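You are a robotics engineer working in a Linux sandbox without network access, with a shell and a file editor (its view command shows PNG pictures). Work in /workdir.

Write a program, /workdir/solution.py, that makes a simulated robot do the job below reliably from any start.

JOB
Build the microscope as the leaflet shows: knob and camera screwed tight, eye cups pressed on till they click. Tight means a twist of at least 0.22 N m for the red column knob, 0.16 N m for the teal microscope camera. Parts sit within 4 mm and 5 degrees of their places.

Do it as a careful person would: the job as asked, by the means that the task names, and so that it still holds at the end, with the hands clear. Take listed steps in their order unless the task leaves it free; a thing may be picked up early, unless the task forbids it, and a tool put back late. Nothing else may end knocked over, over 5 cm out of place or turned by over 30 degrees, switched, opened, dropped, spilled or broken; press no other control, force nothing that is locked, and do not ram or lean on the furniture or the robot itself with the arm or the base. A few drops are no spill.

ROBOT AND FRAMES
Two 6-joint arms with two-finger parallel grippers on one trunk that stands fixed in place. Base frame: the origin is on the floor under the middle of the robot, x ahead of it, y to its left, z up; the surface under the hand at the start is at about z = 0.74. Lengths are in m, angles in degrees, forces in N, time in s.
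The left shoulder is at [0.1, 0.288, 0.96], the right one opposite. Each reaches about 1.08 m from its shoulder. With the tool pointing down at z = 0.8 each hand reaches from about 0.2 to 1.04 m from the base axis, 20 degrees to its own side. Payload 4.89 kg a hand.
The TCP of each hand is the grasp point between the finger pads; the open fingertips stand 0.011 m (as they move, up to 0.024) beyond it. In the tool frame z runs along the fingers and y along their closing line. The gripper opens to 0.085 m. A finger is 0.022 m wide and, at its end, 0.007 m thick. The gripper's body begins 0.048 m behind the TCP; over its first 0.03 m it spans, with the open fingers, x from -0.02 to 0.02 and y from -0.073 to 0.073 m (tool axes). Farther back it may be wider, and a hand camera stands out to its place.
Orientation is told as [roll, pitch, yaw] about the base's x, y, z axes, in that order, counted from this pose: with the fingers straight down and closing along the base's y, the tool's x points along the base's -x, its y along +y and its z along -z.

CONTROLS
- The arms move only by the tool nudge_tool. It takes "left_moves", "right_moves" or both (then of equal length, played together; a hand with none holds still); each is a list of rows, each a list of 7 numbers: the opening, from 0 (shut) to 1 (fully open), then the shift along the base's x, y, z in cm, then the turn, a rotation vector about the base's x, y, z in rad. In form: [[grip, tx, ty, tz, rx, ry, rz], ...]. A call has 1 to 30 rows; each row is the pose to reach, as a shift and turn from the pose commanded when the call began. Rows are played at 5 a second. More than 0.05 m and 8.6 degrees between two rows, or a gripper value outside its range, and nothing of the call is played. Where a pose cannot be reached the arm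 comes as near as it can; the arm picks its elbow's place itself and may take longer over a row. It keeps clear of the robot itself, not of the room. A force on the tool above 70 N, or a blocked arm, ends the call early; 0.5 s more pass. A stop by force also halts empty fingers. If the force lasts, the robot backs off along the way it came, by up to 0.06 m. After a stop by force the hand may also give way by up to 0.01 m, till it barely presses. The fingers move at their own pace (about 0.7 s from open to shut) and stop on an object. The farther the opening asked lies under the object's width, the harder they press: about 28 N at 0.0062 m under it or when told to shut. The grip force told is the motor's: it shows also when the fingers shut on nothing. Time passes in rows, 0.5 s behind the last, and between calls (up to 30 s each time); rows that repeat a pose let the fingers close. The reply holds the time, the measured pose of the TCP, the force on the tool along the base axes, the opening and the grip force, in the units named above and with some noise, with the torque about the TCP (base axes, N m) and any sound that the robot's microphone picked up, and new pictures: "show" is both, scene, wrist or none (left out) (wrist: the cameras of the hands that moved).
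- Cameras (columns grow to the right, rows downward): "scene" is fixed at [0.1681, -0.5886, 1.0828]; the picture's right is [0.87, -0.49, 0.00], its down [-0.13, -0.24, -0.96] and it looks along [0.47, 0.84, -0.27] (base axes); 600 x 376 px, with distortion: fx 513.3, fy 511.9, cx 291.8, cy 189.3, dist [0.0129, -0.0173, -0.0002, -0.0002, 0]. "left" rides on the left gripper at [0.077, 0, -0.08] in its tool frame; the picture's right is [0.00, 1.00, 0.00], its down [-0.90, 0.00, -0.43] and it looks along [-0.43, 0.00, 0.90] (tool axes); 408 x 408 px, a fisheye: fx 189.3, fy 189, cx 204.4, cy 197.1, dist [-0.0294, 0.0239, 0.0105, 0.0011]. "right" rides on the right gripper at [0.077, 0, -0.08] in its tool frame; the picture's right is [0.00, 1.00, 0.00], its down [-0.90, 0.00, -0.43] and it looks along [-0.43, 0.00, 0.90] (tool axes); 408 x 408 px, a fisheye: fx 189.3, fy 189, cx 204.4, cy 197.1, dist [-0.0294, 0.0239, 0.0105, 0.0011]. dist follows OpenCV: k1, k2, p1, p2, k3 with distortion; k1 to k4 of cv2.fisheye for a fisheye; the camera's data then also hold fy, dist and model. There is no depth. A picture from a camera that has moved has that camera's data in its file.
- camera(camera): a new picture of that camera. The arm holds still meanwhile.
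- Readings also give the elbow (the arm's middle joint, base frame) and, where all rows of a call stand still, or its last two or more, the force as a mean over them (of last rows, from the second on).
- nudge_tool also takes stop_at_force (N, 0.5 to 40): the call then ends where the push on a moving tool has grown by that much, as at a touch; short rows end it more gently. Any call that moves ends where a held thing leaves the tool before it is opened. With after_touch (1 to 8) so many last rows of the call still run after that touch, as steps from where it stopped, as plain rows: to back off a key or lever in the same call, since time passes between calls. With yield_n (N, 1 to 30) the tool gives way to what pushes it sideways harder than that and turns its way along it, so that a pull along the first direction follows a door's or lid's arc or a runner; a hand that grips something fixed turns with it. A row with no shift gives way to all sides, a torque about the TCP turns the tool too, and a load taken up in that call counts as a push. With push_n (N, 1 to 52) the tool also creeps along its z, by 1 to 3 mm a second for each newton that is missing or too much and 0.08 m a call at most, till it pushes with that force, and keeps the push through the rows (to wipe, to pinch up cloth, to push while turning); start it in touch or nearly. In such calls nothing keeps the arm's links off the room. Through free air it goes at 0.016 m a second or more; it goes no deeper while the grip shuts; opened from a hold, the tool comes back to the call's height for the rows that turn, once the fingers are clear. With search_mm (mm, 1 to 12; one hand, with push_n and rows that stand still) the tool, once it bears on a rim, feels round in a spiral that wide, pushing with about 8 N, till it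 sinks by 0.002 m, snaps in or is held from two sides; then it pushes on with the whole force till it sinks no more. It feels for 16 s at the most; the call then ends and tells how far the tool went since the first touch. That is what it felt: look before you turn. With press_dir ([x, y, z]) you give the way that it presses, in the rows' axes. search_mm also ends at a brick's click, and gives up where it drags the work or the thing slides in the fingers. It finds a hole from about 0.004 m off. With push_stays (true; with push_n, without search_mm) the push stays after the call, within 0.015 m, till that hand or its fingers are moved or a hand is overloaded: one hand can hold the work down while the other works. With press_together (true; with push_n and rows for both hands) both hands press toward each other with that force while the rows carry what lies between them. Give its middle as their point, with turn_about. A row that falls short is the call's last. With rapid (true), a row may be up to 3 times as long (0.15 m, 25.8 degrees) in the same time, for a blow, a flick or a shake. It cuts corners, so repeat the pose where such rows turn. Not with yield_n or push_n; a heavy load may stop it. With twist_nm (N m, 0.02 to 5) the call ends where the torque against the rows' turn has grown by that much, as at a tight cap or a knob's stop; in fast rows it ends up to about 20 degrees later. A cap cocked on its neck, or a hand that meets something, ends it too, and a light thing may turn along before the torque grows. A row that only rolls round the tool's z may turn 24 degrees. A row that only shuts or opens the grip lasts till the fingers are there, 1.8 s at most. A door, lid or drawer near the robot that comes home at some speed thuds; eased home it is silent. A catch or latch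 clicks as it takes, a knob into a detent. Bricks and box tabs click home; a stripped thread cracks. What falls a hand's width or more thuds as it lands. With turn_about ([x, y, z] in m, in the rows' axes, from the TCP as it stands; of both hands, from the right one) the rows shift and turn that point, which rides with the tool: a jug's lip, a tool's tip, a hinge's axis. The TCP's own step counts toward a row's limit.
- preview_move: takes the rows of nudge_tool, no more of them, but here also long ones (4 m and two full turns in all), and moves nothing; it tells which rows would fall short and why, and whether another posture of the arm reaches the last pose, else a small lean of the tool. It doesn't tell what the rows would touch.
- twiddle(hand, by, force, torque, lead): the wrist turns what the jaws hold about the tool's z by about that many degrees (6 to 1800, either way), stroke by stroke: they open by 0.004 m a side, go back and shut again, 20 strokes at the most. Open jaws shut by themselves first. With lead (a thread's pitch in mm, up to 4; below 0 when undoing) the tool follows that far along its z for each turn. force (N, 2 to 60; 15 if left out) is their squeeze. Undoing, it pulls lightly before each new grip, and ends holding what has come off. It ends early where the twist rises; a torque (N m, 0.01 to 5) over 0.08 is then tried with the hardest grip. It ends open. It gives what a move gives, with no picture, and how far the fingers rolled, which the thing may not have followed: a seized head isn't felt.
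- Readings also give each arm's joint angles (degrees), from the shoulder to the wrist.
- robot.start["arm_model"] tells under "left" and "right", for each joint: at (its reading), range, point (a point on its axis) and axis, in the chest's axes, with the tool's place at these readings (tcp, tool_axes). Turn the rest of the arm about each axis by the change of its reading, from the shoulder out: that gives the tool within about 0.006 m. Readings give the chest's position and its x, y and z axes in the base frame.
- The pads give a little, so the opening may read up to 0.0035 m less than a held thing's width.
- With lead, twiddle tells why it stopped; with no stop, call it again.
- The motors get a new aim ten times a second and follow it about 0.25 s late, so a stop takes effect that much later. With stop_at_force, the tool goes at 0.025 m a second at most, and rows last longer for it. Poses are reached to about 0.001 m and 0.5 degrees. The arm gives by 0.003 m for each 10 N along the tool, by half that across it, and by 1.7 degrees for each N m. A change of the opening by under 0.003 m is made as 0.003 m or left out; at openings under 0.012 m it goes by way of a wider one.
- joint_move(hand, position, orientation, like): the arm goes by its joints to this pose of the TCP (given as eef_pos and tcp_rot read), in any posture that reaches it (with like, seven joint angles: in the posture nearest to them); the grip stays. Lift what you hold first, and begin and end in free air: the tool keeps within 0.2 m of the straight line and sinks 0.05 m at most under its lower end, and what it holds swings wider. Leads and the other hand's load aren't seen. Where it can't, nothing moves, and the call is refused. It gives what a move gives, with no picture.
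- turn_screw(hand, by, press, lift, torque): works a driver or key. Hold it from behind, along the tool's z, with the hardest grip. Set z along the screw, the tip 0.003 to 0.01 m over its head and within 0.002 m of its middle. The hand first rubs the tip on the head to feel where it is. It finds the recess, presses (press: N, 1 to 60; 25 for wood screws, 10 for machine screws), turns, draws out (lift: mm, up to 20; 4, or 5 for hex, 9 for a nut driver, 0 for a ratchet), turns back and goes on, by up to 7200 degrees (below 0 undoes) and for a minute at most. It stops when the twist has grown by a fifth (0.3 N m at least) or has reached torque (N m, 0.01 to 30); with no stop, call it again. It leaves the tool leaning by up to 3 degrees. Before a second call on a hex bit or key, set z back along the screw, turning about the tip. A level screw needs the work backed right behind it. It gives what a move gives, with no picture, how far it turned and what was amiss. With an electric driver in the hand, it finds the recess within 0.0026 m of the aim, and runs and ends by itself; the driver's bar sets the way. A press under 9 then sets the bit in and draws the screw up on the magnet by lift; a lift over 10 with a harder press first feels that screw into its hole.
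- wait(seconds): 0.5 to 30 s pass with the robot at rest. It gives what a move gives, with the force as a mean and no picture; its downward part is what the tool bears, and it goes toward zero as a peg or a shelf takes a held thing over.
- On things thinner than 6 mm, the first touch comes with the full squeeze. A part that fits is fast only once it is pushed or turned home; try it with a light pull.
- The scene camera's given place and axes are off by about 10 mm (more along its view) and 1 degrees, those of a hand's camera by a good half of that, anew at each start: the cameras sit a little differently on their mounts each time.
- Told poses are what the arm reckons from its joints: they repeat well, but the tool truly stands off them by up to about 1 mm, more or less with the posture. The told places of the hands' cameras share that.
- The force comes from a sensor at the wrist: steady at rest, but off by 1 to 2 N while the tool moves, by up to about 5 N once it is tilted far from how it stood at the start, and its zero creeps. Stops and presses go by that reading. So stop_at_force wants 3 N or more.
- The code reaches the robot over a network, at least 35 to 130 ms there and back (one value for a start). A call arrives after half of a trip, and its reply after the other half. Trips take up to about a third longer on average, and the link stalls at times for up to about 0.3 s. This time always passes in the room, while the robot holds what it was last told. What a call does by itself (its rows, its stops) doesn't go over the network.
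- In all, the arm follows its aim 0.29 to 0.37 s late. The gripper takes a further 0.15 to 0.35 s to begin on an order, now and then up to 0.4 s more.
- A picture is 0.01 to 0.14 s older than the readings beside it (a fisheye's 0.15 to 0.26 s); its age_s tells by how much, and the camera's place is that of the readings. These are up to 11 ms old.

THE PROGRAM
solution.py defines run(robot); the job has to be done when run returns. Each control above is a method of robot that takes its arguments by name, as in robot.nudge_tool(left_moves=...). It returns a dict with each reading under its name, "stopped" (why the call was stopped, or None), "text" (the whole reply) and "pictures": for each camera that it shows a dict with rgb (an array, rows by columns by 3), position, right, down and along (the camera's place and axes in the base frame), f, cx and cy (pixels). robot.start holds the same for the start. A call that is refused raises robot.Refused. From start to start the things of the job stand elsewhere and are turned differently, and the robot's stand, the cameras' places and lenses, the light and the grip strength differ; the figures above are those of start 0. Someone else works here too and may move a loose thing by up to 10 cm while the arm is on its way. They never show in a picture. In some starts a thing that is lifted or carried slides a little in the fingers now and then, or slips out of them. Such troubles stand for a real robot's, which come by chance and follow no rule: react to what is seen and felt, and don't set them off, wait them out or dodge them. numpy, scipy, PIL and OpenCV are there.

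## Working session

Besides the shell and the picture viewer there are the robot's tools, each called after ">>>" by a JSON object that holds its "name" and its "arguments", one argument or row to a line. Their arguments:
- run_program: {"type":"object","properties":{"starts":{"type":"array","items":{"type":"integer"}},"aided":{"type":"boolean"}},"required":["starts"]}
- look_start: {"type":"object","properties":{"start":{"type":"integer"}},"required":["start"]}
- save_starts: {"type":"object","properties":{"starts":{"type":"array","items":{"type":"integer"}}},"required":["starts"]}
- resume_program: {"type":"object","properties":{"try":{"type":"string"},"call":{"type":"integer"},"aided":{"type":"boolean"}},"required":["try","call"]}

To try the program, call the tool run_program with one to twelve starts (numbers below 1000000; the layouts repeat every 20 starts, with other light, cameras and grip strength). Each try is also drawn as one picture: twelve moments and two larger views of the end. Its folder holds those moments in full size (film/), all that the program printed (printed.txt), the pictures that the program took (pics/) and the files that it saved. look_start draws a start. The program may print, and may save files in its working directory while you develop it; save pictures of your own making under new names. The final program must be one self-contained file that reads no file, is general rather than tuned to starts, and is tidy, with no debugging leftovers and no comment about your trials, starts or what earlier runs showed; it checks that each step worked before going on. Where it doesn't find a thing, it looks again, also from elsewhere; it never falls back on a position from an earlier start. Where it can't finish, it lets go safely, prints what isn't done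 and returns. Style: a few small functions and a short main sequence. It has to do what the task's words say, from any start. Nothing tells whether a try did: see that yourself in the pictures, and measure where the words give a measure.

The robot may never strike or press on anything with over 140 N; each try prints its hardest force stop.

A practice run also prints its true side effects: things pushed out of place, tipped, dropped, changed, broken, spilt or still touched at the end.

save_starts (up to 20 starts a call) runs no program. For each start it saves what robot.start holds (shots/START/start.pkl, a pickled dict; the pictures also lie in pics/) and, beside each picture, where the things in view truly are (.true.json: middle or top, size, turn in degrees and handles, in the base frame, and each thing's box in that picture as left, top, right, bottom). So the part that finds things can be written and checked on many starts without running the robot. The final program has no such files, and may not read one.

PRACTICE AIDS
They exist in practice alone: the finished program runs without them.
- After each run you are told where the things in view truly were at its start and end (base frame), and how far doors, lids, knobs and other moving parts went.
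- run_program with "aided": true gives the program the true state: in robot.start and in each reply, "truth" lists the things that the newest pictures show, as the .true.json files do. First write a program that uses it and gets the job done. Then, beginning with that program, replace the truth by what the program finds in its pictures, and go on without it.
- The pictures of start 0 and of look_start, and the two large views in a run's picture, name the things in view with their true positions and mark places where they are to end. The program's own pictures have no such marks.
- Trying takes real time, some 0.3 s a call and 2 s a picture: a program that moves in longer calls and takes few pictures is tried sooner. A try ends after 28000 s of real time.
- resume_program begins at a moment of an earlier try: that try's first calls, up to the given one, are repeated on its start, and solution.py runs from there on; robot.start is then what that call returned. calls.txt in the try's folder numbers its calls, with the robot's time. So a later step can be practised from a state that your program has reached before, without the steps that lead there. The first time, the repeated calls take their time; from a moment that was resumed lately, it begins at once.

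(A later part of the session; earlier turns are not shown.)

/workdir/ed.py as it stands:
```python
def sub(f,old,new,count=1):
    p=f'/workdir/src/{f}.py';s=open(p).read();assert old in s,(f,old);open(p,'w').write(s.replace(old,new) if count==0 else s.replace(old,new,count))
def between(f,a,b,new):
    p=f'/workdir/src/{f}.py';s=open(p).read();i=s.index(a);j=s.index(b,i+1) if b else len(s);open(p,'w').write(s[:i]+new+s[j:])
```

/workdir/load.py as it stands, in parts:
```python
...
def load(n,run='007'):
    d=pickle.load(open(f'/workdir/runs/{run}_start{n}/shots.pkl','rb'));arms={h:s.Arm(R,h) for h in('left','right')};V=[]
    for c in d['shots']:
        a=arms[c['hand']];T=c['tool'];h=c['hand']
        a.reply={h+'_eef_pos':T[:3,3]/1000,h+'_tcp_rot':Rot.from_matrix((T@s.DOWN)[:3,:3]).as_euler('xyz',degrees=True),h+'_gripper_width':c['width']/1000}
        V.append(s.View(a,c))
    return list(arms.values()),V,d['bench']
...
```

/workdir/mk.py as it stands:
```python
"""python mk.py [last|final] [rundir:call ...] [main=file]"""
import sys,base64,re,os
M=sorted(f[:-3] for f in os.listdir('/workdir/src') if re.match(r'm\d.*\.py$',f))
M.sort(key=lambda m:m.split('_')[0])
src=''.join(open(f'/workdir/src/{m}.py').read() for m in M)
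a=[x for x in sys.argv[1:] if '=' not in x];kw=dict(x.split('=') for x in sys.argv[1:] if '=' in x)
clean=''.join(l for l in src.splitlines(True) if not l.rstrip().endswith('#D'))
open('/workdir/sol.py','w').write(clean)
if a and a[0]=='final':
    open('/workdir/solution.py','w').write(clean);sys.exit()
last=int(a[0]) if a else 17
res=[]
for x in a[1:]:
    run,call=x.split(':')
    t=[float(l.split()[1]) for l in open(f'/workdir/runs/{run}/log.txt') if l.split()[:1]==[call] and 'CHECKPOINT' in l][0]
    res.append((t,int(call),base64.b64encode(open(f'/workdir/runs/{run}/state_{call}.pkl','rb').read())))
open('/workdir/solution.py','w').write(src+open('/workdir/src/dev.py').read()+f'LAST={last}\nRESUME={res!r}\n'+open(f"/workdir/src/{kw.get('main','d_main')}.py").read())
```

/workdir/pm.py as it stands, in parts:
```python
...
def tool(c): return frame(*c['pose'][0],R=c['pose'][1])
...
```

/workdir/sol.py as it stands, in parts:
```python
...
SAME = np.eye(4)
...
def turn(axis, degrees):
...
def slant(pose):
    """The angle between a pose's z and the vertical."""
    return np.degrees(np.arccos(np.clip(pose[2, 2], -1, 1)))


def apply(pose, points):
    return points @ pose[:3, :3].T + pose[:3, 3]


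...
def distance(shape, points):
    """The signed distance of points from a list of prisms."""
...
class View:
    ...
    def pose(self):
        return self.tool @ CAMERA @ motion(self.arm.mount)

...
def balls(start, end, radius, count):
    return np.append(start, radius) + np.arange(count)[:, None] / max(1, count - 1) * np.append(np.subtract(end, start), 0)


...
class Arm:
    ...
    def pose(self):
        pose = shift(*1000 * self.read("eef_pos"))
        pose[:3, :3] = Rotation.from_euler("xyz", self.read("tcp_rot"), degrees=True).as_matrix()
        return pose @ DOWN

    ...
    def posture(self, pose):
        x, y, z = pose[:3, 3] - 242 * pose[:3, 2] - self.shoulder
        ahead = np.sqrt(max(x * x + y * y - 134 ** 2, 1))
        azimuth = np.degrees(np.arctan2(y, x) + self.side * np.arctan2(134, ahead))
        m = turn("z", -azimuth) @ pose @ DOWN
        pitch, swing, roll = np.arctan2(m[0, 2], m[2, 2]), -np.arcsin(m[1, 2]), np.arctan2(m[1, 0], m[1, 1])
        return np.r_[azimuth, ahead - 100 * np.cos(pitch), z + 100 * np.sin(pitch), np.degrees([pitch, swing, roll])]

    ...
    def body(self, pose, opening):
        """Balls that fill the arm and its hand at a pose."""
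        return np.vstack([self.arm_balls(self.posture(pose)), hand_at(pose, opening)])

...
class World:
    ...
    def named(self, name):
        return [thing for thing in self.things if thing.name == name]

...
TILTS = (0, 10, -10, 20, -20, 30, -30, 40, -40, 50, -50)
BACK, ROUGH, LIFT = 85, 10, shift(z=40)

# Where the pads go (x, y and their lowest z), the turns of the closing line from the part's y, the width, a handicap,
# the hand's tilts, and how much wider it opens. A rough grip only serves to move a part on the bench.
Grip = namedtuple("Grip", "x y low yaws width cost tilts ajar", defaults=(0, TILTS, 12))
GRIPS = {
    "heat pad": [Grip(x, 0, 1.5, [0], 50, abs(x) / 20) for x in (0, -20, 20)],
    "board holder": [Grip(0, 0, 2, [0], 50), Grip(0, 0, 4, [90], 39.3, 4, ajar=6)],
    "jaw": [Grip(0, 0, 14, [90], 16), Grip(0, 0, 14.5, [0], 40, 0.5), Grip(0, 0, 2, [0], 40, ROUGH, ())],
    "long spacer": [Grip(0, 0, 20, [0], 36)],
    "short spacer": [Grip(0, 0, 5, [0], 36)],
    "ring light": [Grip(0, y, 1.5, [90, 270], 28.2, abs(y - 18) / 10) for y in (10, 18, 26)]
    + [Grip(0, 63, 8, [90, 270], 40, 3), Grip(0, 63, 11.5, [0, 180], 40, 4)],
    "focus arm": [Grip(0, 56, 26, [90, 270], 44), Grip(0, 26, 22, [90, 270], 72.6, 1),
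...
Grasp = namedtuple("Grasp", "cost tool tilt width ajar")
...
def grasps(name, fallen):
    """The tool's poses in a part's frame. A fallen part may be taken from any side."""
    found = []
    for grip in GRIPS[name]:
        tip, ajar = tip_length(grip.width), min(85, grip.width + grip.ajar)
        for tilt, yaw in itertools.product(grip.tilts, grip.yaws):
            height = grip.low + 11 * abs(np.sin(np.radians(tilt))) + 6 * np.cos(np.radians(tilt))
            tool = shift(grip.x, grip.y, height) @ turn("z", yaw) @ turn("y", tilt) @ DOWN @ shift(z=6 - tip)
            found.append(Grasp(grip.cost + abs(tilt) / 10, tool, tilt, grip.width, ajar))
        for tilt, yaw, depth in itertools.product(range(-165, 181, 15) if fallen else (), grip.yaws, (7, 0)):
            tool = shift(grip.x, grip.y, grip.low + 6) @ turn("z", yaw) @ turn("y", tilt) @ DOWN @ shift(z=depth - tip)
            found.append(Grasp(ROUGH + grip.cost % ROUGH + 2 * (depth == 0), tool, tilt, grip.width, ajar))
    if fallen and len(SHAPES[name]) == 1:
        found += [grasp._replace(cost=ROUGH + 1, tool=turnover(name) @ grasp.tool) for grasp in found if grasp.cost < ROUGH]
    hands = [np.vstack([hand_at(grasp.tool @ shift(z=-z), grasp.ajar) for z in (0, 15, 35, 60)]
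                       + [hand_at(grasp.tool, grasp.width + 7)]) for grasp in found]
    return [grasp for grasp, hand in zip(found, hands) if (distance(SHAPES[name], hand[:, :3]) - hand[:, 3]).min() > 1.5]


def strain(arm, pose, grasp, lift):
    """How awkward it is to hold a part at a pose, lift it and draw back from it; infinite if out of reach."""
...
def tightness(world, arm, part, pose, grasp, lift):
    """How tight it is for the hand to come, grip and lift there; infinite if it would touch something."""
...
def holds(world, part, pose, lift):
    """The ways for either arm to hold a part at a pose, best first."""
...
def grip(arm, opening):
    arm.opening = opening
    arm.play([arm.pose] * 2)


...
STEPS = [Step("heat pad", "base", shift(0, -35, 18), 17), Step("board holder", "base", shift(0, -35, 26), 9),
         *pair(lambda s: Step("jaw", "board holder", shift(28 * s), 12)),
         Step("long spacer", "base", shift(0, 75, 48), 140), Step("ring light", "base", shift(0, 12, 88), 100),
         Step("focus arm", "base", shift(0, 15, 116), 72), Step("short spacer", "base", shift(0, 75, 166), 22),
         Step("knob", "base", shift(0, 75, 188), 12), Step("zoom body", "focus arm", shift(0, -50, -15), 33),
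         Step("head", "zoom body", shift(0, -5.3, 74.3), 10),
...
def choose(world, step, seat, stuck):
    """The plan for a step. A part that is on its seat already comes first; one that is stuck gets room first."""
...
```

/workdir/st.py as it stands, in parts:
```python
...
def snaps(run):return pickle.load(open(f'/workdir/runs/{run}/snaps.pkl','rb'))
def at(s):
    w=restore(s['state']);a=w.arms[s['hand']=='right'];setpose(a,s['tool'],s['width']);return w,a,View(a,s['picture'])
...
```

```bash
cd /workdir && export OMP_NUM_THREADS=1 OPENBLAS_NUM_THREADS=1 && cat > t_k2.py <<'E'
from st import *
import sol,time
ss=snaps('033_start417')
w,a,v=at(ss[-1])
ring=w.named('ring light')[0]
P=pickle.load(open('/tmp/ringP.pkl','rb'));ring.pose=P
GRIPS['ring light'][:]=[Grip(0,63,16,[0,180],40,ROUGH,()),Grip(0,63,11.5,[0,180],40,4)]
def why(balls):
    o=[]
    for t in w.room+w.things:
        if t is ring:continue
        d=distance(t.shape,apply(inv(t.pose),balls[:,:3]))-balls[:,3]
        if d.min()<3:o.append((t.name,round(d.min(),1),balls[d.argmin(),3]))
    return o
for arm in w.arms:
    for g in grasps('ring light',True):
        s=strain(arm,P,g,LIFT)
        T=P@g.tool
        if 180-slant(T)<80:
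            print(arm.name,round(s,1),(g.tool[:3,3]).round(),g.tilt,round(180-slant(T)),arm.posture(T).round(),why(arm.body(T,g.ajar)),tightness(w,arm,ring,P,g,LIFT))
E
python t_k2.py
```

```text
left 0.7 [-22.  63.  28.] -75 31 [  7. 621. 101.  20. -23.  57.] [('base', np.float64(-2.4), np.float64(11.0)), ('long spacer', np.float64(0.3), np.float64(11.0))] inf
left 1.4 [-20.  63.  33.] -60 45 [ 11. 647.  78.  32. -34.  49.] [('long spacer', np.float64(2.0), np.float64(11.0))] inf
left inf [-11.  63.  33.] -45 60 [ 13. 675.  41.  48. -42.  37.] [('jaw', np.float64(1.6), np.float64(3.5)), ('long spacer', np.float64(1.1), np.float64(11.0))] inf
left inf [-16.  63.  38.] -45 60 [ 14. 678.  44.  48. -42.  37.] [('long spacer', np.float64(0.6), np.float64(11.0))] inf
left inf [-8. 63. 36.] -30 75 [ 15. 710.  -3.  67. -48.  23.] [('base', np.float64(-1.5), np.float64(11.0)), ('jaw', np.float64(1.1), np.float64(7.0)), ('long spacer', np.float64(1.7), np.float64(11.0))] inf
left inf [-11.  63.  42.] -30 75 [ 15. 714.  -1.  68. -48.  22.] [('base', np.float64(2.6), np.float64(11.0)), ('jaw', np.float64(1.0), np.float64(3.5))] inf
left inf [-8. 63. 36.] 30 75 [  15.  710.   -3.   67.  -48. -157.] [('bench', np.float64(-14.0), np.float64(20.0)), ('base', np.float64(-1.5), np.float64(11.0)), ('focus arm', np.float64(-2.1), np.float64(20.0)), ('jaw', np.float64(1.1), np.float64(7.0)), ('long spacer', np.float64(1.7), np.float64(11.0))] inf
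left inf [-11.  63.  42.] 30 75 [  15.  714.   -1.   68.  -48. -158.] [('bench', np.float64(-12.2), np.float64(20.0)), ('base', np.float64(2.6), np.float64(11.0)), ('focus arm', np.float64(-8.3), np.float64(20.0)), ('jaw', np.float64(1.0), np.float64(3.5))] inf
left inf [-11.  63.  33.] 45 60 [  13.  675.   41.   48.  -42. -143.] [('jaw', np.float64(1.6), np.float64(3.5)), ('long spacer', np.float64(1.1), np.float64(11.0))] inf
left inf [-16.  63.  38.] 45 60 [  14.  678.   44.   48.  -42. -143.] [('long spacer', np.float64(0.6), np.float64(11.0))] inf
left 2.1 [-20.  63.  33.] 60 45 [  11.  647.   78.   32.  -34. -131.] [('long spacer', np.float64(2.0), np.float64(11.0))] inf
left 1.3 [-22.  63.  28.] 75 31 [   7.  621.  101.   20.  -23. -123.] [('base', np.float64(-2.4), np.float64(11.0)), ('long spacer', np.float64(0.3), np.float64(11.0))] inf
left inf [-8. 63. 37.] 30 75 [  15.  711.   -3.   67.  -48. -157.] [('bench', np.float64(-13.8), np.float64(20.0)), ('base', np.float64(-1.1), np.float64(11.0)), ('focus arm', np.float64(-3.2), np.float64(20.0)), ('jaw', np.float64(1.3), np.float64(7.0)), ('long spacer', np.float64(1.9), np.float64(11.0))] inf
left inf [-8. 63. 37.] -30 75 [ 15. 711.  -3.  67. -48.  23.] [('base', np.float64(-1.1), np.float64(11.0)), ('jaw', np.float64(1.3), np.float64(7.0)), ('long spacer', np.float64(1.9), np.float64(11.0))] inf
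left inf [-11.  63.  36.] 40 65 [  14.  687.   28.   54.  -45. -147.] [('focus arm', np.float64(-4.6), np.float64(20.0)), ('jaw', np.float64(0.6), np.float64(3.5)), ('long spacer', np.float64(1.0), np.float64(11.0))] inf
left inf [-11.  63.  36.] -40 65 [ 14. 687.  28.  54. -45.  33.] [('jaw', np.float64(0.6), np.float64(3.5)), ('long spacer', np.float64(1.0), np.float64(11.0))] inf
left 0.9 [-13.  63.  34.] 50 55 [  13.  666.   53.   42.  -40. -139.] [('jaw', np.float64(0.2), np.float64(3.5)), ('long spacer', np.float64(0.8), np.float64(11.0))] inf
left 0.1 [-13.  63.  34.] -50 55 [ 13. 666.  53.  42. -40.  41.] [('jaw', np.float64(0.2), np.float64(3.5)), ('long spacer', np.float64(0.8), np.float64(11.0))] inf
left inf [-16.  63.  34.] -45 60 [ 13. 676.  45.  48. -42.  37.] [('long spacer', np.float64(0.3), np.float64(11.0))] inf
left inf [-11.  63.  37.] -30 75 [ 15. 712.  -0.  67. -48.  23.] [('base', np.float64(1.5), np.float64(11.0)), ('long spacer', np.float64(2.1), np.float64(11.0))] inf
left inf [-11.  63.  37.] 30 75 [  15.  712.   -0.   67.  -48. -157.] [('bench', np.float64(-11.0), np.float64(20.0)), ('base', np.float64(1.5), np.float64(11.0)), ('focus arm', np.float64(-4.3), np.float64(20.0)), ('long spacer', np.float64(2.1), np.float64(11.0))] inf
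left inf [-16.  63.  34.] 45 60 [  13.  676.   45.   48.  -42. -143.] [('long spacer', np.float64(0.3), np.float64(11.0))] inf
right inf [-22.  63.  28.] -75 31 [ 40. 979. 116.  29.  -9.  26.] [('base', np.float64(-2.4), np.float64(11.0)), ('long spacer', np.float64(0.3), np.float64(11.0))] inf
right inf [-20.  63.  33.] -60 45 [  42. 1045.   94.   44.  -14.   22.] [('long spacer', np.float64(2.0), np.float64(11.0))] inf
right inf [-11.  63.  33.] -45 60 [  43. 1098.   52.   59.  -18.   17.] [('jaw', np.float64(1.6), np.float64(3.5)), ('long spacer', np.float64(1.1), np.float64(11.0))] inf
right inf [-16.  63.  38.] -45 60 [  43. 1104.   55.   59.  -18.   17.] [('long spacer', np.float64(0.6), np.float64(11.0))] inf
right inf [-8. 63. 36.] -30 75 [  44. 1145.    1.   74.  -21.   11.] [('base', np.float64(-12.8), np.float64(54.0)), ('jaw', np.float64(1.1), np.float64(7.0)), ('long spacer', np.float64(1.7), np.float64(11.0))] inf
right inf [-11.  63.  42.] -30 75 [  44. 1152.    3.   74.  -21.   11.] [('base', np.float64(-7.3), np.float64(54.0)), ('jaw', np.float64(1.0), np.float64(3.5))] inf
right inf [-8. 63. 36.] 30 75 [  44. 1145.    1.   74.  -21. -169.] [('bench', np.float64(-14.0), np.float64(20.0)), ('base', np.float64(-12.8), np.float64(54.0)), ('focus arm', np.float64(-2.1), np.float64(20.0)), ('jaw', np.float64(1.1), np.float64(7.0)), ('long spacer', np.float64(1.7), np.float64(11.0))] inf
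right inf [-11.  63.  42.] 30 75 [  44. 1152.    3.   74.  -21. -169.] [('bench', np.float64(-12.2), np.float64(20.0)), ('base', np.float64(-7.3), np.float64(54.0)), ('focus arm', np.float64(-8.3), np.float64(20.0)), ('jaw', np.float64(1.0), np.float64(3.5))] inf
right inf [-11.  63.  33.] 45 60 [  43. 1098.   52.   59.  -18. -163.] [('jaw', np.float64(1.6), np.float64(3.5)), ('long spacer', np.float64(1.1), np.float64(11.0))] inf
right inf [-16.  63.  38.] 45 60 [  43. 1104.   55.   59.  -18. -163.] [('long spacer', np.float64(0.6), np.float64(11.0))] inf
right inf [-20.  63.  33.] 60 45 [  42. 1045.   94.   44.  -14. -158.] [('long spacer', np.float64(2.0), np.float64(11.0))] inf
right inf [-22.  63.  28.] 75 31 [  40.  979.  116.   29.   -9. -154.] [('base', np.float64(-2.4), np.float64(11.0)), ('long spacer', np.float64(0.3), np.float64(11.0))] inf
right inf [-8. 63. 37.] 30 75 [  44. 1146.    1.   74.  -21. -169.] [('bench', np.float64(-13.8), np.float64(20.0)), ('base', np.float64(-11.9), np.float64(54.0)), ('focus arm', np.float64(-3.2), np.float64(20.0)), ('jaw', np.float64(1.3), np.float64(7.0)), ('long spacer', np.float64(1.9), np.float64(11.0))] inf
right inf [-8. 63. 37.] -30 75 [  44. 1146.    1.   74.  -21.   11.] [('base', np.float64(-11.9), np.float64(54.0)), ('jaw', np.float64(1.3), np.float64(7.0)), ('long spacer', np.float64(1.9), np.float64(11.0))] inf
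right inf [-11.  63.  36.] 40 65 [  43. 1117.   36.   64.  -20. -165.] [('base', np.float64(1.8), np.float64(54.0)), ('focus arm', np.float64(-4.6), np.float64(20.0)), ('jaw', np.float64(0.6), np.float64(3.5)), ('long spacer', np.float64(1.0), np.float64(11.0))] inf
right inf [-11.  63.  36.] -40 65 [  43. 1117.   36.   64.  -20.   15.] [('base', np.float64(1.8), np.float64(54.0)), ('jaw', np.float64(0.6), np.float64(3.5)), ('long spacer', np.float64(1.0), np.float64(11.0))] inf
right inf [-13.  63.  34.] 50 55 [  43. 1082.   66.   53.  -17. -161.] [('jaw', np.float64(0.2), np.float64(3.5)), ('long spacer', np.float64(0.8), np.float64(11.0))] inf
right inf [-13.  63.  34.] -50 55 [  43. 1082.   66.   53.  -17.   19.] [('jaw', np.float64(0.2), np.float64(3.5)), ('long spacer', np.float64(0.8), np.float64(11.0))] inf
right inf [-16.  63.  34.] -45 60 [  43. 1099.   56.   59.  -18.   17.] [('long spacer', np.float64(0.3), np.float64(11.0))] inf
right inf [-11.  63.  37.] -30 75 [  44. 1148.    4.   74.  -21.   11.] [('base', np.float64(-9.9), np.float64(54.0)), ('long spacer', np.float64(2.1), np.float64(11.0))] inf
right inf [-11.  63.  37.] 30 75 [  44. 1148.    4.   74.  -21. -169.] [('bench', np.float64(-11.0), np.float64(20.0)), ('base', np.float64(-9.9), np.float64(54.0)), ('focus arm', np.float64(-4.3), np.float64(20.0)), ('long spacer', np.float64(2.1), np.float64(11.0))] inf
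right inf [-16.  63.  34.] 45 60 [  43. 1099.   56.   59.  -18. -163.] [('long spacer', np.float64(0.3), np.float64(11.0))] inf
```

```bash
cd /workdir && export OMP_NUM_THREADS=1 OPENBLAS_NUM_THREADS=1 && cp -r src /tmp/src_033 && python - <<'E'
from ed import *
sub('m5_plan','''# Where the pads go (x, y and their lowest z), the turns of the closing line from the part's y, the width, a handicap,
# the hand's tilts, and how much wider it opens. A rough grip only serves to move a part on the bench.
Grip = namedtuple("Grip", "x y low yaws width cost tilts ajar", defaults=(0, TILTS, 12))''',
'''# Where the pads go (x, y and their lowest z), the turns of the closing line from y, the width, a handicap, the hand's
# tilts, how much wider it opens, and the frame of all that. A rough grip only serves to move a part on the bench.
Grip = namedtuple("Grip", "x y low yaws width cost tilts ajar frame", defaults=(0, TILTS, 12, SAME))''')
sub('m5_plan','''    + [Grip(0, 63, 8, [90, 270], 40, 3), Grip(0, 63, 11.5, [0, 180], 40, 4)],''',
'''    + [Grip(0, 63, 8, [90, 270], 40, 3), Grip(0, 63, 11.5, [0, 180], 40, 4), Grip(0, 63, 17, [0, 180], 40, ROUGH, ())]
    + [Grip(0, 4.5, low, [0, 180], 9, ROUGH, (), frame=turn("x", 90)) for low in (-10, -30)]
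    + [Grip(0, 13.9, -69, [0, 180], 27.8, ROUGH, (), frame=turn("x", 90))],''')
sub('m5_plan','''found.append(Grasp(ROUGH + grip.cost % ROUGH + 2 * (depth == 0), tool, tilt, grip.width, ajar))''',
'''found.append(Grasp(ROUGH + grip.cost % ROUGH + 2 * (depth == 0), grip.frame @ tool, tilt, grip.width, ajar))''')
E
python mk.py 17; cat > t_k2.py <<'E'
from st import *
import sol,time
ss=snaps('033_start417')
w,a,v=at(ss[-1])
ring=w.named('ring light')[0]
P=pickle.load(open('/tmp/ringP.pkl','rb'));ring.pose=P
for k in range(4):
    H=holds(w,ring,ring.pose,LIFT)
    for h in H[:5]:print('  ',h.cost,h.arm.name,h.grasp.width,h.grasp.tilt,h.grasp.tool[:3,3],180-slant(ring.pose@h.grasp.tool))
    t=time.time()
    step=STEPS[5]
    p=choose(w,step,w.built[0].pose@step.seat,False)
    print(p.cost,p.arm.name,p.ferry,p.grasp.width,p.grasp.tilt,slant(p.target),p.target[:3,3],time.time()-t)
    ring.pose=p.target
    if not p.ferry:break
E
python t_k2.py
```

```text
   13.583948404455137 left 27.8 -105 [-23.07  69.18  13.9 ] 17.820878383302556
   13.638029194381529 left 9 -120 [-15.15  12.75   4.5 ] 28.610019435376756
   13.904399066655511 left 27.8 -120 [-20.68  74.94  13.9 ] 28.610019435376756
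   14.364788162239833 left 9 -120 [-21.21  16.25   4.5 ] 28.610019435376756
   14.99783008058228 left 27.8 120 [-20.68  74.94  13.9 ] 28.610019435376756
114.67124373758962 left True 27.8 -105 90.0 [577.35 126.87 769.91] 37.90816593170166
   7.378317745752888 left 40 30 [-8.32 63.   36.61] 60.280049291169334
   8.39300882093861 left 40 40 [-10.7   63.    35.92] 50.40638013378603
   8.436090989489923 left 40 -30 [-8.32 63.   36.61] 60.280049291169334
   9.35610579465817 left 40 -40 [-10.7   63.    35.92] 50.40638013378603
   9.372037907143572 right 40 30 [-8.32 63.   36.61] 60.280049291169334
8.810569917061269 left False 40 30 1.2074182697257333e-06 [741.15 250.42 828.  ] 6.7145469188690186
```

```bash
cd /workdir && python mk.py 7 032_start417:114
```

```text
(no output)
```

>>> {"name": "resume_program", "arguments": {
  "try": "032_start417",
  "call": 114
}}

```text
start 417: the program ran to its end; ended at 545 s after 62 calls; force stops 0; side effects: ms ring is still touched; picture: runs/034_start417/film.png
truly, at the start (base frame, m): microscope base middle [0.729, 0.251, 0.84], turned -93.0 degrees; white heat pad middle [0.875, 0.051, 0.744], turned -66.0 degrees; blue board holder middle [0.612, 0.621, 0.746], turned 174.0 degrees; beige jaw middle [0.854, 0.599, 0.752], turned -90.0 degrees; beige jaw middle [0.582, 0.487, 0.752], turned 134.0 degrees; long spacer middle [0.546, 0.182, 0.76], turned -111.0 degrees; ring light middle [0.767, 0.524, 0.754], turned -89.0 degrees; focus arm middle [0.785, 0.426, 0.765], turned -91.0 degrees; short spacer middle [0.663, 0.097, 0.751], turned -27.0 degrees; zoom body middle [0.552, 0.331, 0.782], turned -146.0 degrees; binocular head middle [0.942, -0.115, 0.77], turned 80.0 degrees; eyepiece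 middle [0.71, -0.126, 0.764], turned -68.0 degrees; eyepiece middle [0.756, 0.014, 0.764], turned 28.0 degrees; camera adapter middle [0.897, 0.199, 0.761], turned -167.0 degrees; red column knob middle [0.731, 0.112, 0.748], turned 35.0 degrees; rubber eye cup middle [0.842, -0.095, 0.747], turned -27.0 degrees
truly, at the end (base frame, m): microscope base middle [0.729, 0.252, 0.84], turned -93.0 degrees; white heat pad middle [0.694, 0.254, 0.762], turned 87.0 degrees; blue board holder middle [0.694, 0.254, 0.772], turned 87.0 degrees; beige jaw middle [0.696, 0.282, 0.778], turned -93.0 degrees; beige jaw middle [0.693, 0.227, 0.778], turned 86.0 degrees; long spacer middle [0.804, 0.248, 0.808], turned -93.0 degrees; ring light middle [0.589, 0.323, 0.983], turned 176.0 degrees; focus arm middle [0.785, 0.426, 0.765], turned -91.0 degrees; short spacer middle [0.663, 0.097, 0.751], turned -27.0 degrees; zoom body middle [0.552, 0.331, 0.782], turned -146.0 degrees; binocular head middle [0.942, -0.115, 0.77], turned 80.0 degrees; eyepiece middle [0.71, -0.126, 0.764], turned -68.0 degrees; eyepiece middle [0.756, 0.014, 0.764], turned 28.0 degrees; camera adapter middle [0.897, 0.199, 0.761], turned -167.0 degrees; red column knob middle [0.731, 0.112, 0.748], turned 35.0 degrees; rubber eye cup middle [0.842, -0.095, 0.747], turned -27.0 degrees
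t call last):
  File "solution.py", line 1769, in dev_run
    body(_R, world)
    ~~~~^^^^^^^^^^^
  File "solution.py", line 1783, in body
    build(world, step)
    ~~~~~^^^^^^^^^^^^^
  File "solution.py", line 1667, in build
    tidy(world, step, host_of(world, step).pose @ step.seat)
    ~~~~^^^^^^^^^^^^^^^^^^^^^^^^^^^^^^^^^^^^^^^^^^^^^^^^^^^^
  File "solution.py", line 1658, in tidy
    raise Defeat(f"the {thing.name} is not to be found")
<run_path>.Defeat: the ring light is not to be found

calls 176 cpu 735 MB 403
```

```bash
cd /workdir; cut -c1-260 runs/034_start417/log.txt | head -40
```

```text
 114  281.0 CHECKPOINT ==== ring light
 123  300.9 on column 0.13 [0.01 -55.16 144.04 30.28 -5.82 -3.42]
 123  300.9 on seat 4 0.10 [-0.97 0.62 -2.28 0.31 -0.53 -1.40]
 132  349.9 again ring light 0.44 [0.08 0.07 0.07 0.06] [778.57 397.82 787.71] 88.45 [37.47 147.79 47.71 3.94 -124.39 -128.24]
 141  401.3 again ring light 0.44 [0.07 0.07 0.07 0.07] [709.69 388.86 761.75] 173.70 [-31.40 138.82 21.75 80.44 -155.93 7.20]
 150  452.5 again ring light 0.44 [0.11 0.10 0.07 0.15] [916.17 -120.07 845.41] 90.91 [175.08 -370.10 105.41 -77.95 50.34 -32.53]
 176  544.8 again ring light 0.44 [0.14 0.09 0.08 0.10] [1018.35 -285.74 740.00] 0.00 [277.26 -535.77 0.00 -0.33 -0.10 132.63]
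 176  544.8 Traceback (most recent call last):
  File "solution.py", line 1769, in dev_run
    body(_R, world)
    ~~~~^^^^^^^^^^^
  File "solution.py", line 1783, in body
    build(world, step)
    ~~~~~^^^^^^^^^^^^^
  File "solution.py", line 1667, in build
    tidy(world, step, host_of(world, step).pose @ step.seat)
    ~~~~^^^^^^^^^^^^^^^^^^^^^^^^^^^^^^^^^^^^^^^^^^^^^^^^^^^^
  File "solution.py", line 1658, in tidy
    raise Defeat(f"the {thing.name} is not to be found")
<run_path>.Defeat: the ring light is not to be found
```

View /workdir/runs/034_start417/film.png

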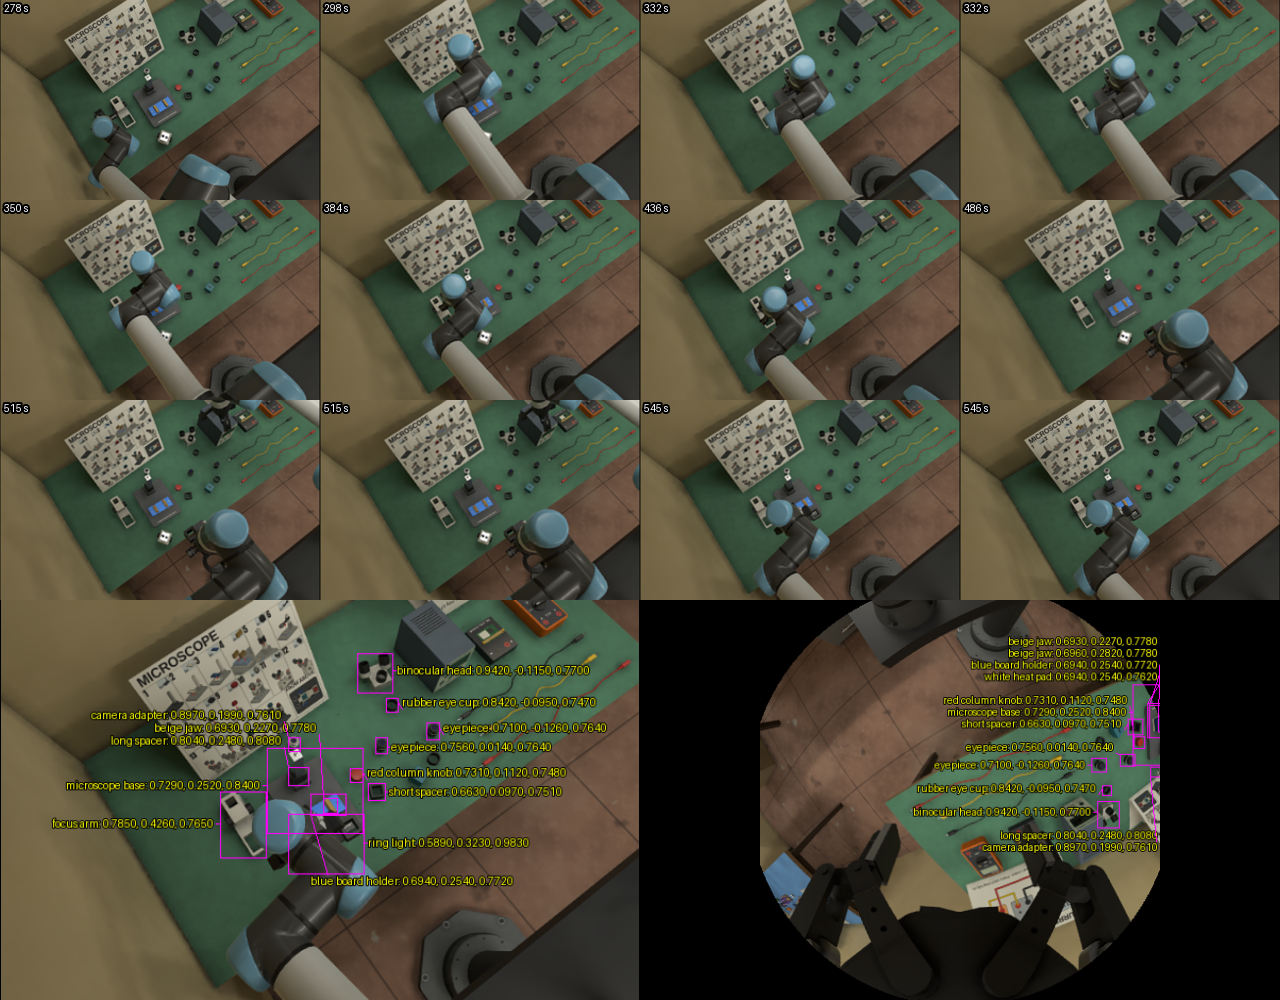

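```bash
cd /workdir && cat src/d_ring.py src/d_main.py src/dev.py
```

```text
_insert, _n = insert, []
def insert(arm, seat, depth):
    if arm.load.name in ("ring light", "focus arm") and arm.load.name not in _n:
        _n.append(arm.load.name)
        z = depth - [5, 9, 14, 40][int(abs(seat[0, 3] * 1000)) % 4]
        lower(arm, seat, z, 1, 8)
        part, arm.load = arm.load, None
        part.pose, part.missing = arm.pose @ arm.hold, True
        part.pose[2, 3] = TABLE
        grip(arm, min(85, arm.width + 12))
        log("DROPPED", part.name, z)
        raise Trouble("dropped")
    return _insert(arm, seat, depth)
def body(robot, world):
    if world is None:
        world = World(robot)
        survey(world)
        pickle.dump([dict(v.lens, hand=v.arm.name, tool=v.tool, width=v.width) for v in world.views], open("views.pkl", "wb"))
    for step in STEPS[len(world.built) - 1:LAST]:
        build(world, step)
    checkpoint(world, "end")
def run(robot):
    dev_run(robot, body, RESUME)
def body(robot, world):
    if world is None:
        world = World(robot)
        survey(world)
        pickle.dump([dict(v.lens, hand=v.arm.name, tool=v.tool, width=v.width) for v in world.views], open("views.pkl", "wb"))
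    for step in STEPS[len(world.built) - 1:LAST]:
        build(world, step)
    checkpoint(world, "end")
    if LAST == 17:
        clear_off(world)
def run(robot):
    dev_run(robot, body, RESUME)


import pickle, time, traceback, base64, os
_LOG = open("log.txt", "w")
_SNAPS = []
class Counting:
    def __init__(self, robot, n=0):
        self._r, self.n, self.start, self.Refused, self.last = robot, n, robot.start, robot.Refused, robot.start
    def __getattr__(self, k):
        f = getattr(self._r, k)
        def call(**a):
            self.n += 1
            r = f(**a)
            if "time" in r: self.last = r
            for l in r.get("text", "").splitlines():
                if l.startswith("heard"): log("SOUND", l)
            return r
        return call
_R = None
def fmt(a):
    if isinstance(a, np.ndarray):
        if a.shape == (4, 4): a = difference(SAME, a)
        return "[" + " ".join(f"{v:.2f}" for v in a.ravel()) + "]"
    return f"{a:.2f}" if isinstance(a, (float, np.floating)) else str(a)
def log(*a):
    print(f"{_R.n:4d} {_R.last.get('time', 0):6.1f}", *map(fmt, a), file=_LOG, flush=True)
def feel(arm):
    return np.r_[arm.read("ft_force"), arm.read("torque")]
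def heard(arm):
    L = [l for l in arm.reply["text"].splitlines() if not l.startswith(("left_", "right_", "chest", "time", "left joints", "right joints"))]
    return " | ".join(l[:110] for l in L).replace("the force on the tool changed by as much as was asked; the commanded pose now ","F")
def state(world):
    T = world.things
    return dict(bench=world.bench, room=[(t.name, t.pose, [tuple(p) for p in t.shape]) for t in world.room],
                things=[(t.name, t.pose) for t in T], built=[T.index(t) for t in world.built],
                usual=[t.usual for t in T], missing=[i for i, t in enumerate(T) if t.missing], grasps=[(a.grasp and tuple(a.grasp), a.source) for a in world.arms],
                builder=world.arms.index(world.builder),
                arms=[(a.mount, a.opening, T.index(a.load) if a.load else None, a.hold) for a in world.arms])
def restore(robot, s):
    w = World.__new__(World)
    w.confirmed, w.tried = set(), []
    w.robot, w.arms, w.views, w.bench = robot, [Arm(robot, "left"), Arm(robot, "right")], [], s["bench"]
    w.room = [Thing(n, p, [Prism(*q) for q in sh]) for n, p, sh in s["room"]]
    w.things = [Thing(n, p) for n, p in s["things"]]
    for t, u in zip(w.things, s.get("usual", ())): t.usual = u
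    for i in s.get("missing", ()): w.things[i].missing = True
    for a, (g, source) in zip(w.arms, s.get("grasps", ())): a.grasp, a.source = g and Grasp(*g[:5]), source
    w.built, w.builder = [w.things[i] for i in s["built"]], w.arms[s["builder"]]
    for a, t in zip(w.arms, s["arms"]):
        a.mount, a.opening, load, a.hold = t[0], *t[-3:]
        a.load = None if load is None else w.things[load]
    w.arms[0].snaps = sum(t.name == "eye cup" for t in w.built)
    for a in w.arms: a.berth = max([a.pose_of([z * a.side, 270, 440, 0, 0, 0]) for z in range(30, -70, -10)], key=lambda p: min(25, w.gap(a.body(p, 85))))
    return w
def snap(world, view, tag):
    _SNAPS.append(dict(tag=tag, n=_R.n, picture=view.lens, hand=view.arm.name, tool=view.tool, width=view.width,
                       state=state(world), truth=_R.last.get("truth")))
def checkpoint(world, tag):
    pickle.dump(state(world), open(f"state_{_R.n}.pkl", "wb"))
    log("CHECKPOINT", tag)
def dev_run(robot, body, resume=None):
    global _R
    resume = min(resume, key=lambda r: abs(r[0] - robot.start["time"]))[1:] if resume and robot.start["time"] > 0 else None
    _R = Counting(robot, resume[0] if resume else 0)
    world = restore(_R, pickle.loads(base64.b64decode(resume[1]))) if resume else None
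    try:
        body(_R, world)
    except Exception:
        log(traceback.format_exc())
        print(traceback.format_exc()[-500:])
    pickle.dump(_SNAPS, open("snaps.pkl", "wb"))
    print("calls", _R.n, "cpu", round(time.process_time()), "MB", __import__("resource").getrusage(0).ru_maxrss // 1024)
```

```bash
cd /workdir && python mk.py 7 main=d_ring
```

```text
(no output)
```

>>> {"name": "run_program", "arguments": {
  "starts": [101,104,106,110]
}}

```text
start 101: the program ran to its end; ended at 521 s after 175 calls; force stops 0; side effects: none; picture: runs/035_start101/film.png
truly, at the start (base frame, m): microscope base middle [0.653, 0.303, 0.84], turned -85.0 degrees; white heat pad middle [0.76, 0.15, 0.744], turned -164.0 degrees; blue board holder middle [0.502, 0.549, 0.746], turned -159.0 degrees; beige jaw middle [0.469, 0.654, 0.752], turned -5.0 degrees; beige jaw middle [0.497, 0.394, 0.752], turned -90.0 degrees; long spacer middle [0.482, 0.331, 0.76], turned 155.0 degrees; ring light middle [0.652, 0.626, 0.754], turned 7.0 degrees; focus arm middle [0.695, 0.48, 0.765], turned -88.0 degrees; short spacer middle [0.49, -0.063, 0.751], turned 22.0 degrees; zoom body middle [0.629, 0.132, 0.782], turned -117.0 degrees; binocular head middle [0.704, 0.006, 0.77], turned -33.0 degrees; eyepiece middle [0.781, -0.113, 0.764], turned -41.0 degrees; eyepiece middle [0.669, -0.129, 0.764], turned -107.0 degrees; camera adapter middle [0.54, 0.164, 0.761], turned 47.0 degrees; red column knob middle [0.543, 0.061, 0.748], turned -75.0 degrees; rubber eye cup middle [0.589, -0.123, 0.747], turned -129.0 degrees
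truly, at the end (base frame, m): microscope base middle [0.653, 0.303, 0.84], turned -85.0 degrees; white heat pad middle [0.618, 0.3, 0.762], turned 95.0 degrees; blue board holder middle [0.618, 0.3, 0.772], turned 95.0 degrees; beige jaw middle [0.616, 0.328, 0.778], turned -85.0 degrees; beige jaw middle [0.62, 0.273, 0.778], turned -85.0 degrees; ring light middle [0.665, 0.304, 0.841], turned -85.0 degrees; focus arm middle [0.668, 0.305, 0.88], turned -85.0 degrees; short spacer middle [0.49, -0.063, 0.751], turned 22.0 degrees; zoom body middle [0.629, 0.132, 0.782], turned -117.0 degrees; binocular head middle [0.704, 0.006, 0.77], turned -33.0 degrees; eyepiece middle [0.781, -0.113, 0.764], turned -41.0 degrees; eyepiece middle [0.669, -0.129, 0.764], turned -107.0 degrees; camera adapter middle [0.54, 0.164, 0.761], turned 47.0 degrees; red column knob middle [0.543, 0.061, 0.748], turned -75.0 degrees; rubber eye cup middle [0.589, -0.123, 0.747], turned -129.0 degrees; rubber eye cup middle [0.46, 0.186, 0.747], turned -162.0 degrees
ring light: dropped
focus arm: dropped
calls 175 cpu 129 MB 319

start 104: the program ran to its end; ended at 792 s after 273 calls; force stops 0; side effects: none; picture: runs/035_start104/film.png
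truly, at the start (base frame, m): microscope base middle [0.591, 0.344, 0.84], turned -94.0 degrees; white heat pad middle [0.695, 0.165, 0.744], turned -91.0 degrees; blue board holder middle [0.458, 0.546, 0.746], turned -61.0 degrees; beige jaw middle [0.466, 0.671, 0.752], turned 0.0 degrees; beige jaw middle [0.408, 0.382, 0.752], turned 111.0 degrees; long spacer middle [0.506, -0.076, 0.76], turned 16.0 degrees; ring light middle [0.796, 0.681, 0.754], turned 79.0 degrees; focus arm middle [0.632, 0.515, 0.765], turned -78.0 degrees; short spacer middle [0.383, 0.132, 0.751], turned -168.0 degrees; zoom body middle [0.589, 0.186, 0.782], turned -109.0 degrees; binocular head middle [0.81, -0.007, 0.77], turned 30.0 degrees; eyepiece middle [0.489, 0.049, 0.764], turned -19.0 degrees; eyepiece middle [0.688, -0.039, 0.764], turned 29.0 degrees; camera adapter middle [0.414, 0.231, 0.761], turned 160.0 degrees; red column knob middle [0.546, 0.008, 0.748], turned 168.0 degrees; rubber eye cup middle [0.423, 0.005, 0.747], turned 147.0 degrees
truly, at the end (base frame, m): microscope base middle [0.591, 0.344, 0.84], turned -94.0 degrees; white heat pad middle [0.556, 0.347, 0.762], turned 86.0 degrees; blue board holder middle [0.557, 0.347, 0.772], turned -94.0 degrees; beige jaw middle [0.559, 0.375, 0.778], turned -94.0 degrees; beige jaw middle [0.555, 0.32, 0.778], turned 86.0 degrees; long spacer middle [0.666, 0.339, 0.808], turned -4.0 degrees; ring light middle [0.604, 0.344, 0.841], turned -94.0 degrees; focus arm middle [0.606, 0.343, 0.88], turned -94.0 degrees; short spacer middle [0.383, 0.132, 0.751], turned -168.0 degrees; zoom body middle [0.589, 0.186, 0.782], turned -109.0 degrees; binocular head middle [0.81, -0.007, 0.77], turned 30.0 degrees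; eyepiece middle [0.489, 0.049, 0.764], turned -19.0 degrees; eyepiece middle [0.688, -0.039, 0.764], turned 29.0 degrees; camera adapter middle [0.414, 0.231, 0.761], turned 160.0 degrees; red column knob middle [0.546, 0.008, 0.748], turned 168.0 degrees; rubber eye cup middle [0.423, 0.005, 0.747], turned 147.0 degrees
ring light: dropped
ring light: the ring light did not go in
ring light: the ring light did not go in
ring light: the ring light did not go in
focus arm: dropped
calls 273 cpu 172 MB 318

start 106: the program ran to its end; ended at 627 s after 215 calls; force stops 0; side effects: none; picture: runs/035_start106/film.png
truly, at the start (base frame, m): microscope base middle [0.708, 0.337, 0.84], turned -92.0 degrees; white heat pad middle [0.81, 0.126, 0.744], turned -86.0 degrees; blue board holder middle [0.609, 0.626, 0.746], turned -164.0 degrees; beige jaw middle [0.566, 0.728, 0.752], turned -95.0 degrees; beige jaw middle [0.497, 0.591, 0.752], turned -166.0 degrees; long spacer middle [0.729, 0.145, 0.76], turned -94.0 degrees; ring light middle [0.808, 0.677, 0.754], turned -177.0 degrees; focus arm middle [0.676, 0.511, 0.765], turned 99.0 degrees; short spacer middle [0.672, 0.038, 0.751], turned -89.0 degrees; zoom body middle [0.535, 0.41, 0.782], turned -80.0 degrees; binocular head middle [0.847, -0.017, 0.77], turned -76.0 degrees; eyepiece middle [0.646, 0.102, 0.764], turned 10.0 degrees; eyepiece middle [0.553, 0.1, 0.764], turned 58.0 degrees; camera adapter middle [0.497, 0.139, 0.761], turned 146.0 degrees; red column knob middle [0.732, 0.054, 0.748], turned 98.0 degrees; rubber eye cup middle [0.561, -0.084, 0.747], turned -101.0 degrees
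truly, at the end (base frame, m): microscope base middle [0.708, 0.337, 0.84], turned -92.0 degrees; white heat pad middle [0.673, 0.338, 0.762], turned 88.0 degrees; blue board holder middle [0.673, 0.338, 0.772], turned -92.0 degrees; beige jaw middle [0.674, 0.365, 0.778], turned -92.0 degrees; beige jaw middle [0.673, 0.31, 0.778], turned 88.0 degrees; long spacer middle [0.783, 0.334, 0.808], turned -92.0 degrees; ring light middle [0.72, 0.336, 0.841], turned -92.0 degrees; focus arm middle [0.723, 0.337, 0.88], turned -92.0 degrees; short spacer middle [0.672, 0.038, 0.751], turned -89.0 degrees; zoom body middle [0.535, 0.41, 0.782], turned -80.0 degrees; binocular head middle [0.847, -0.017, 0.77], turned -76.0 degrees; eyepiece middle [0.646, 0.102, 0.764], turned 10.0 degrees; eyepiece middle [0.553, 0.1, 0.764], turned 58.0 degrees; camera adapter middle [0.497, 0.139, 0.761], turned 146.0 degrees; red column knob middle [0.732, 0.054, 0.748], turned 98.0 degrees; rubber eye cup middle [0.561, -0.084, 0.747], turned -101.0 degrees
heat pad: the hand did not get hold of the heat pad
ring light: dropped
focus arm: dropped
calls 215 cpu 144 MB 319

start 110: the program ran to its end; ended at 593 s after 201 calls; force stops 0; side effects: none; picture: runs/035_start110/film.png
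truly, at the start (base frame, m): microscope base middle [0.666, 0.335, 0.84], turned -94.0 degrees; white heat pad middle [0.799, 0.124, 0.744], turned -69.0 degrees; blue board holder middle [0.517, 0.506, 0.746], turned -126.0 degrees; beige jaw middle [0.481, 0.713, 0.752], turned 66.0 degrees; beige jaw middle [0.594, 0.636, 0.752], turned 100.0 degrees; long spacer middle [0.564, 0.141, 0.76], turned 34.0 degrees; ring light middle [0.828, 0.67, 0.754], turned 88.0 degrees; focus arm middle [0.741, 0.529, 0.765], turned 135.0 degrees; short spacer middle [0.501, 0.208, 0.751], turned 159.0 degrees; zoom body middle [0.687, 0.128, 0.782], turned -7.0 degrees; binocular head middle [0.925, 0.035, 0.77], turned 109.0 degrees; eyepiece middle [0.691, -0.004, 0.764], turned -176.0 degrees; eyepiece middle [0.718, 0.054, 0.764], turned -111.0 degrees; camera adapter middle [0.485, 0.39, 0.761], turned 33.0 degrees; red column knob middle [0.48, 0.14, 0.748], turned 107.0 degrees; rubber eye cup middle [0.539, -0.009, 0.747], turned 41.0 degrees
truly, at the end (base frame, m): microscope base middle [0.666, 0.335, 0.84], turned -94.0 degrees; white heat pad middle [0.631, 0.337, 0.762], turned 87.0 degrees; blue board holder middle [0.631, 0.337, 0.772], turned -94.0 degrees; beige jaw middle [0.633, 0.365, 0.778], turned 86.0 degrees; beige jaw middle [0.629, 0.309, 0.778], turned 86.0 degrees; ring light middle [0.678, 0.335, 0.841], turned -94.0 degrees; focus arm middle [0.681, 0.334, 0.88], turned -94.0 degrees; short spacer middle [0.501, 0.208, 0.751], turned 159.0 degrees; zoom body middle [0.687, 0.128, 0.782], turned -7.0 degrees; binocular head middle [0.925, 0.035, 0.77], turned 109.0 degrees; eyepiece middle [0.691, -0.004, 0.764], turned -176.0 degrees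; eyepiece middle [0.718, 0.054, 0.764], turned -111.0 degrees; camera adapter middle [0.485, 0.39, 0.761], turned 33.0 degrees; red column knob middle [0.48, 0.14, 0.748], turned 107.0 degrees; rubber eye cup middle [0.539, -0.009, 0.747], turned 41.0 degrees; rubber eye cup middle [0.646, -0.053, 0.747], turned 89.0 degrees
ring light: dropped
ring light: something is not as it was
focus arm: dropped
calls 201 cpu 148 MB 319
```

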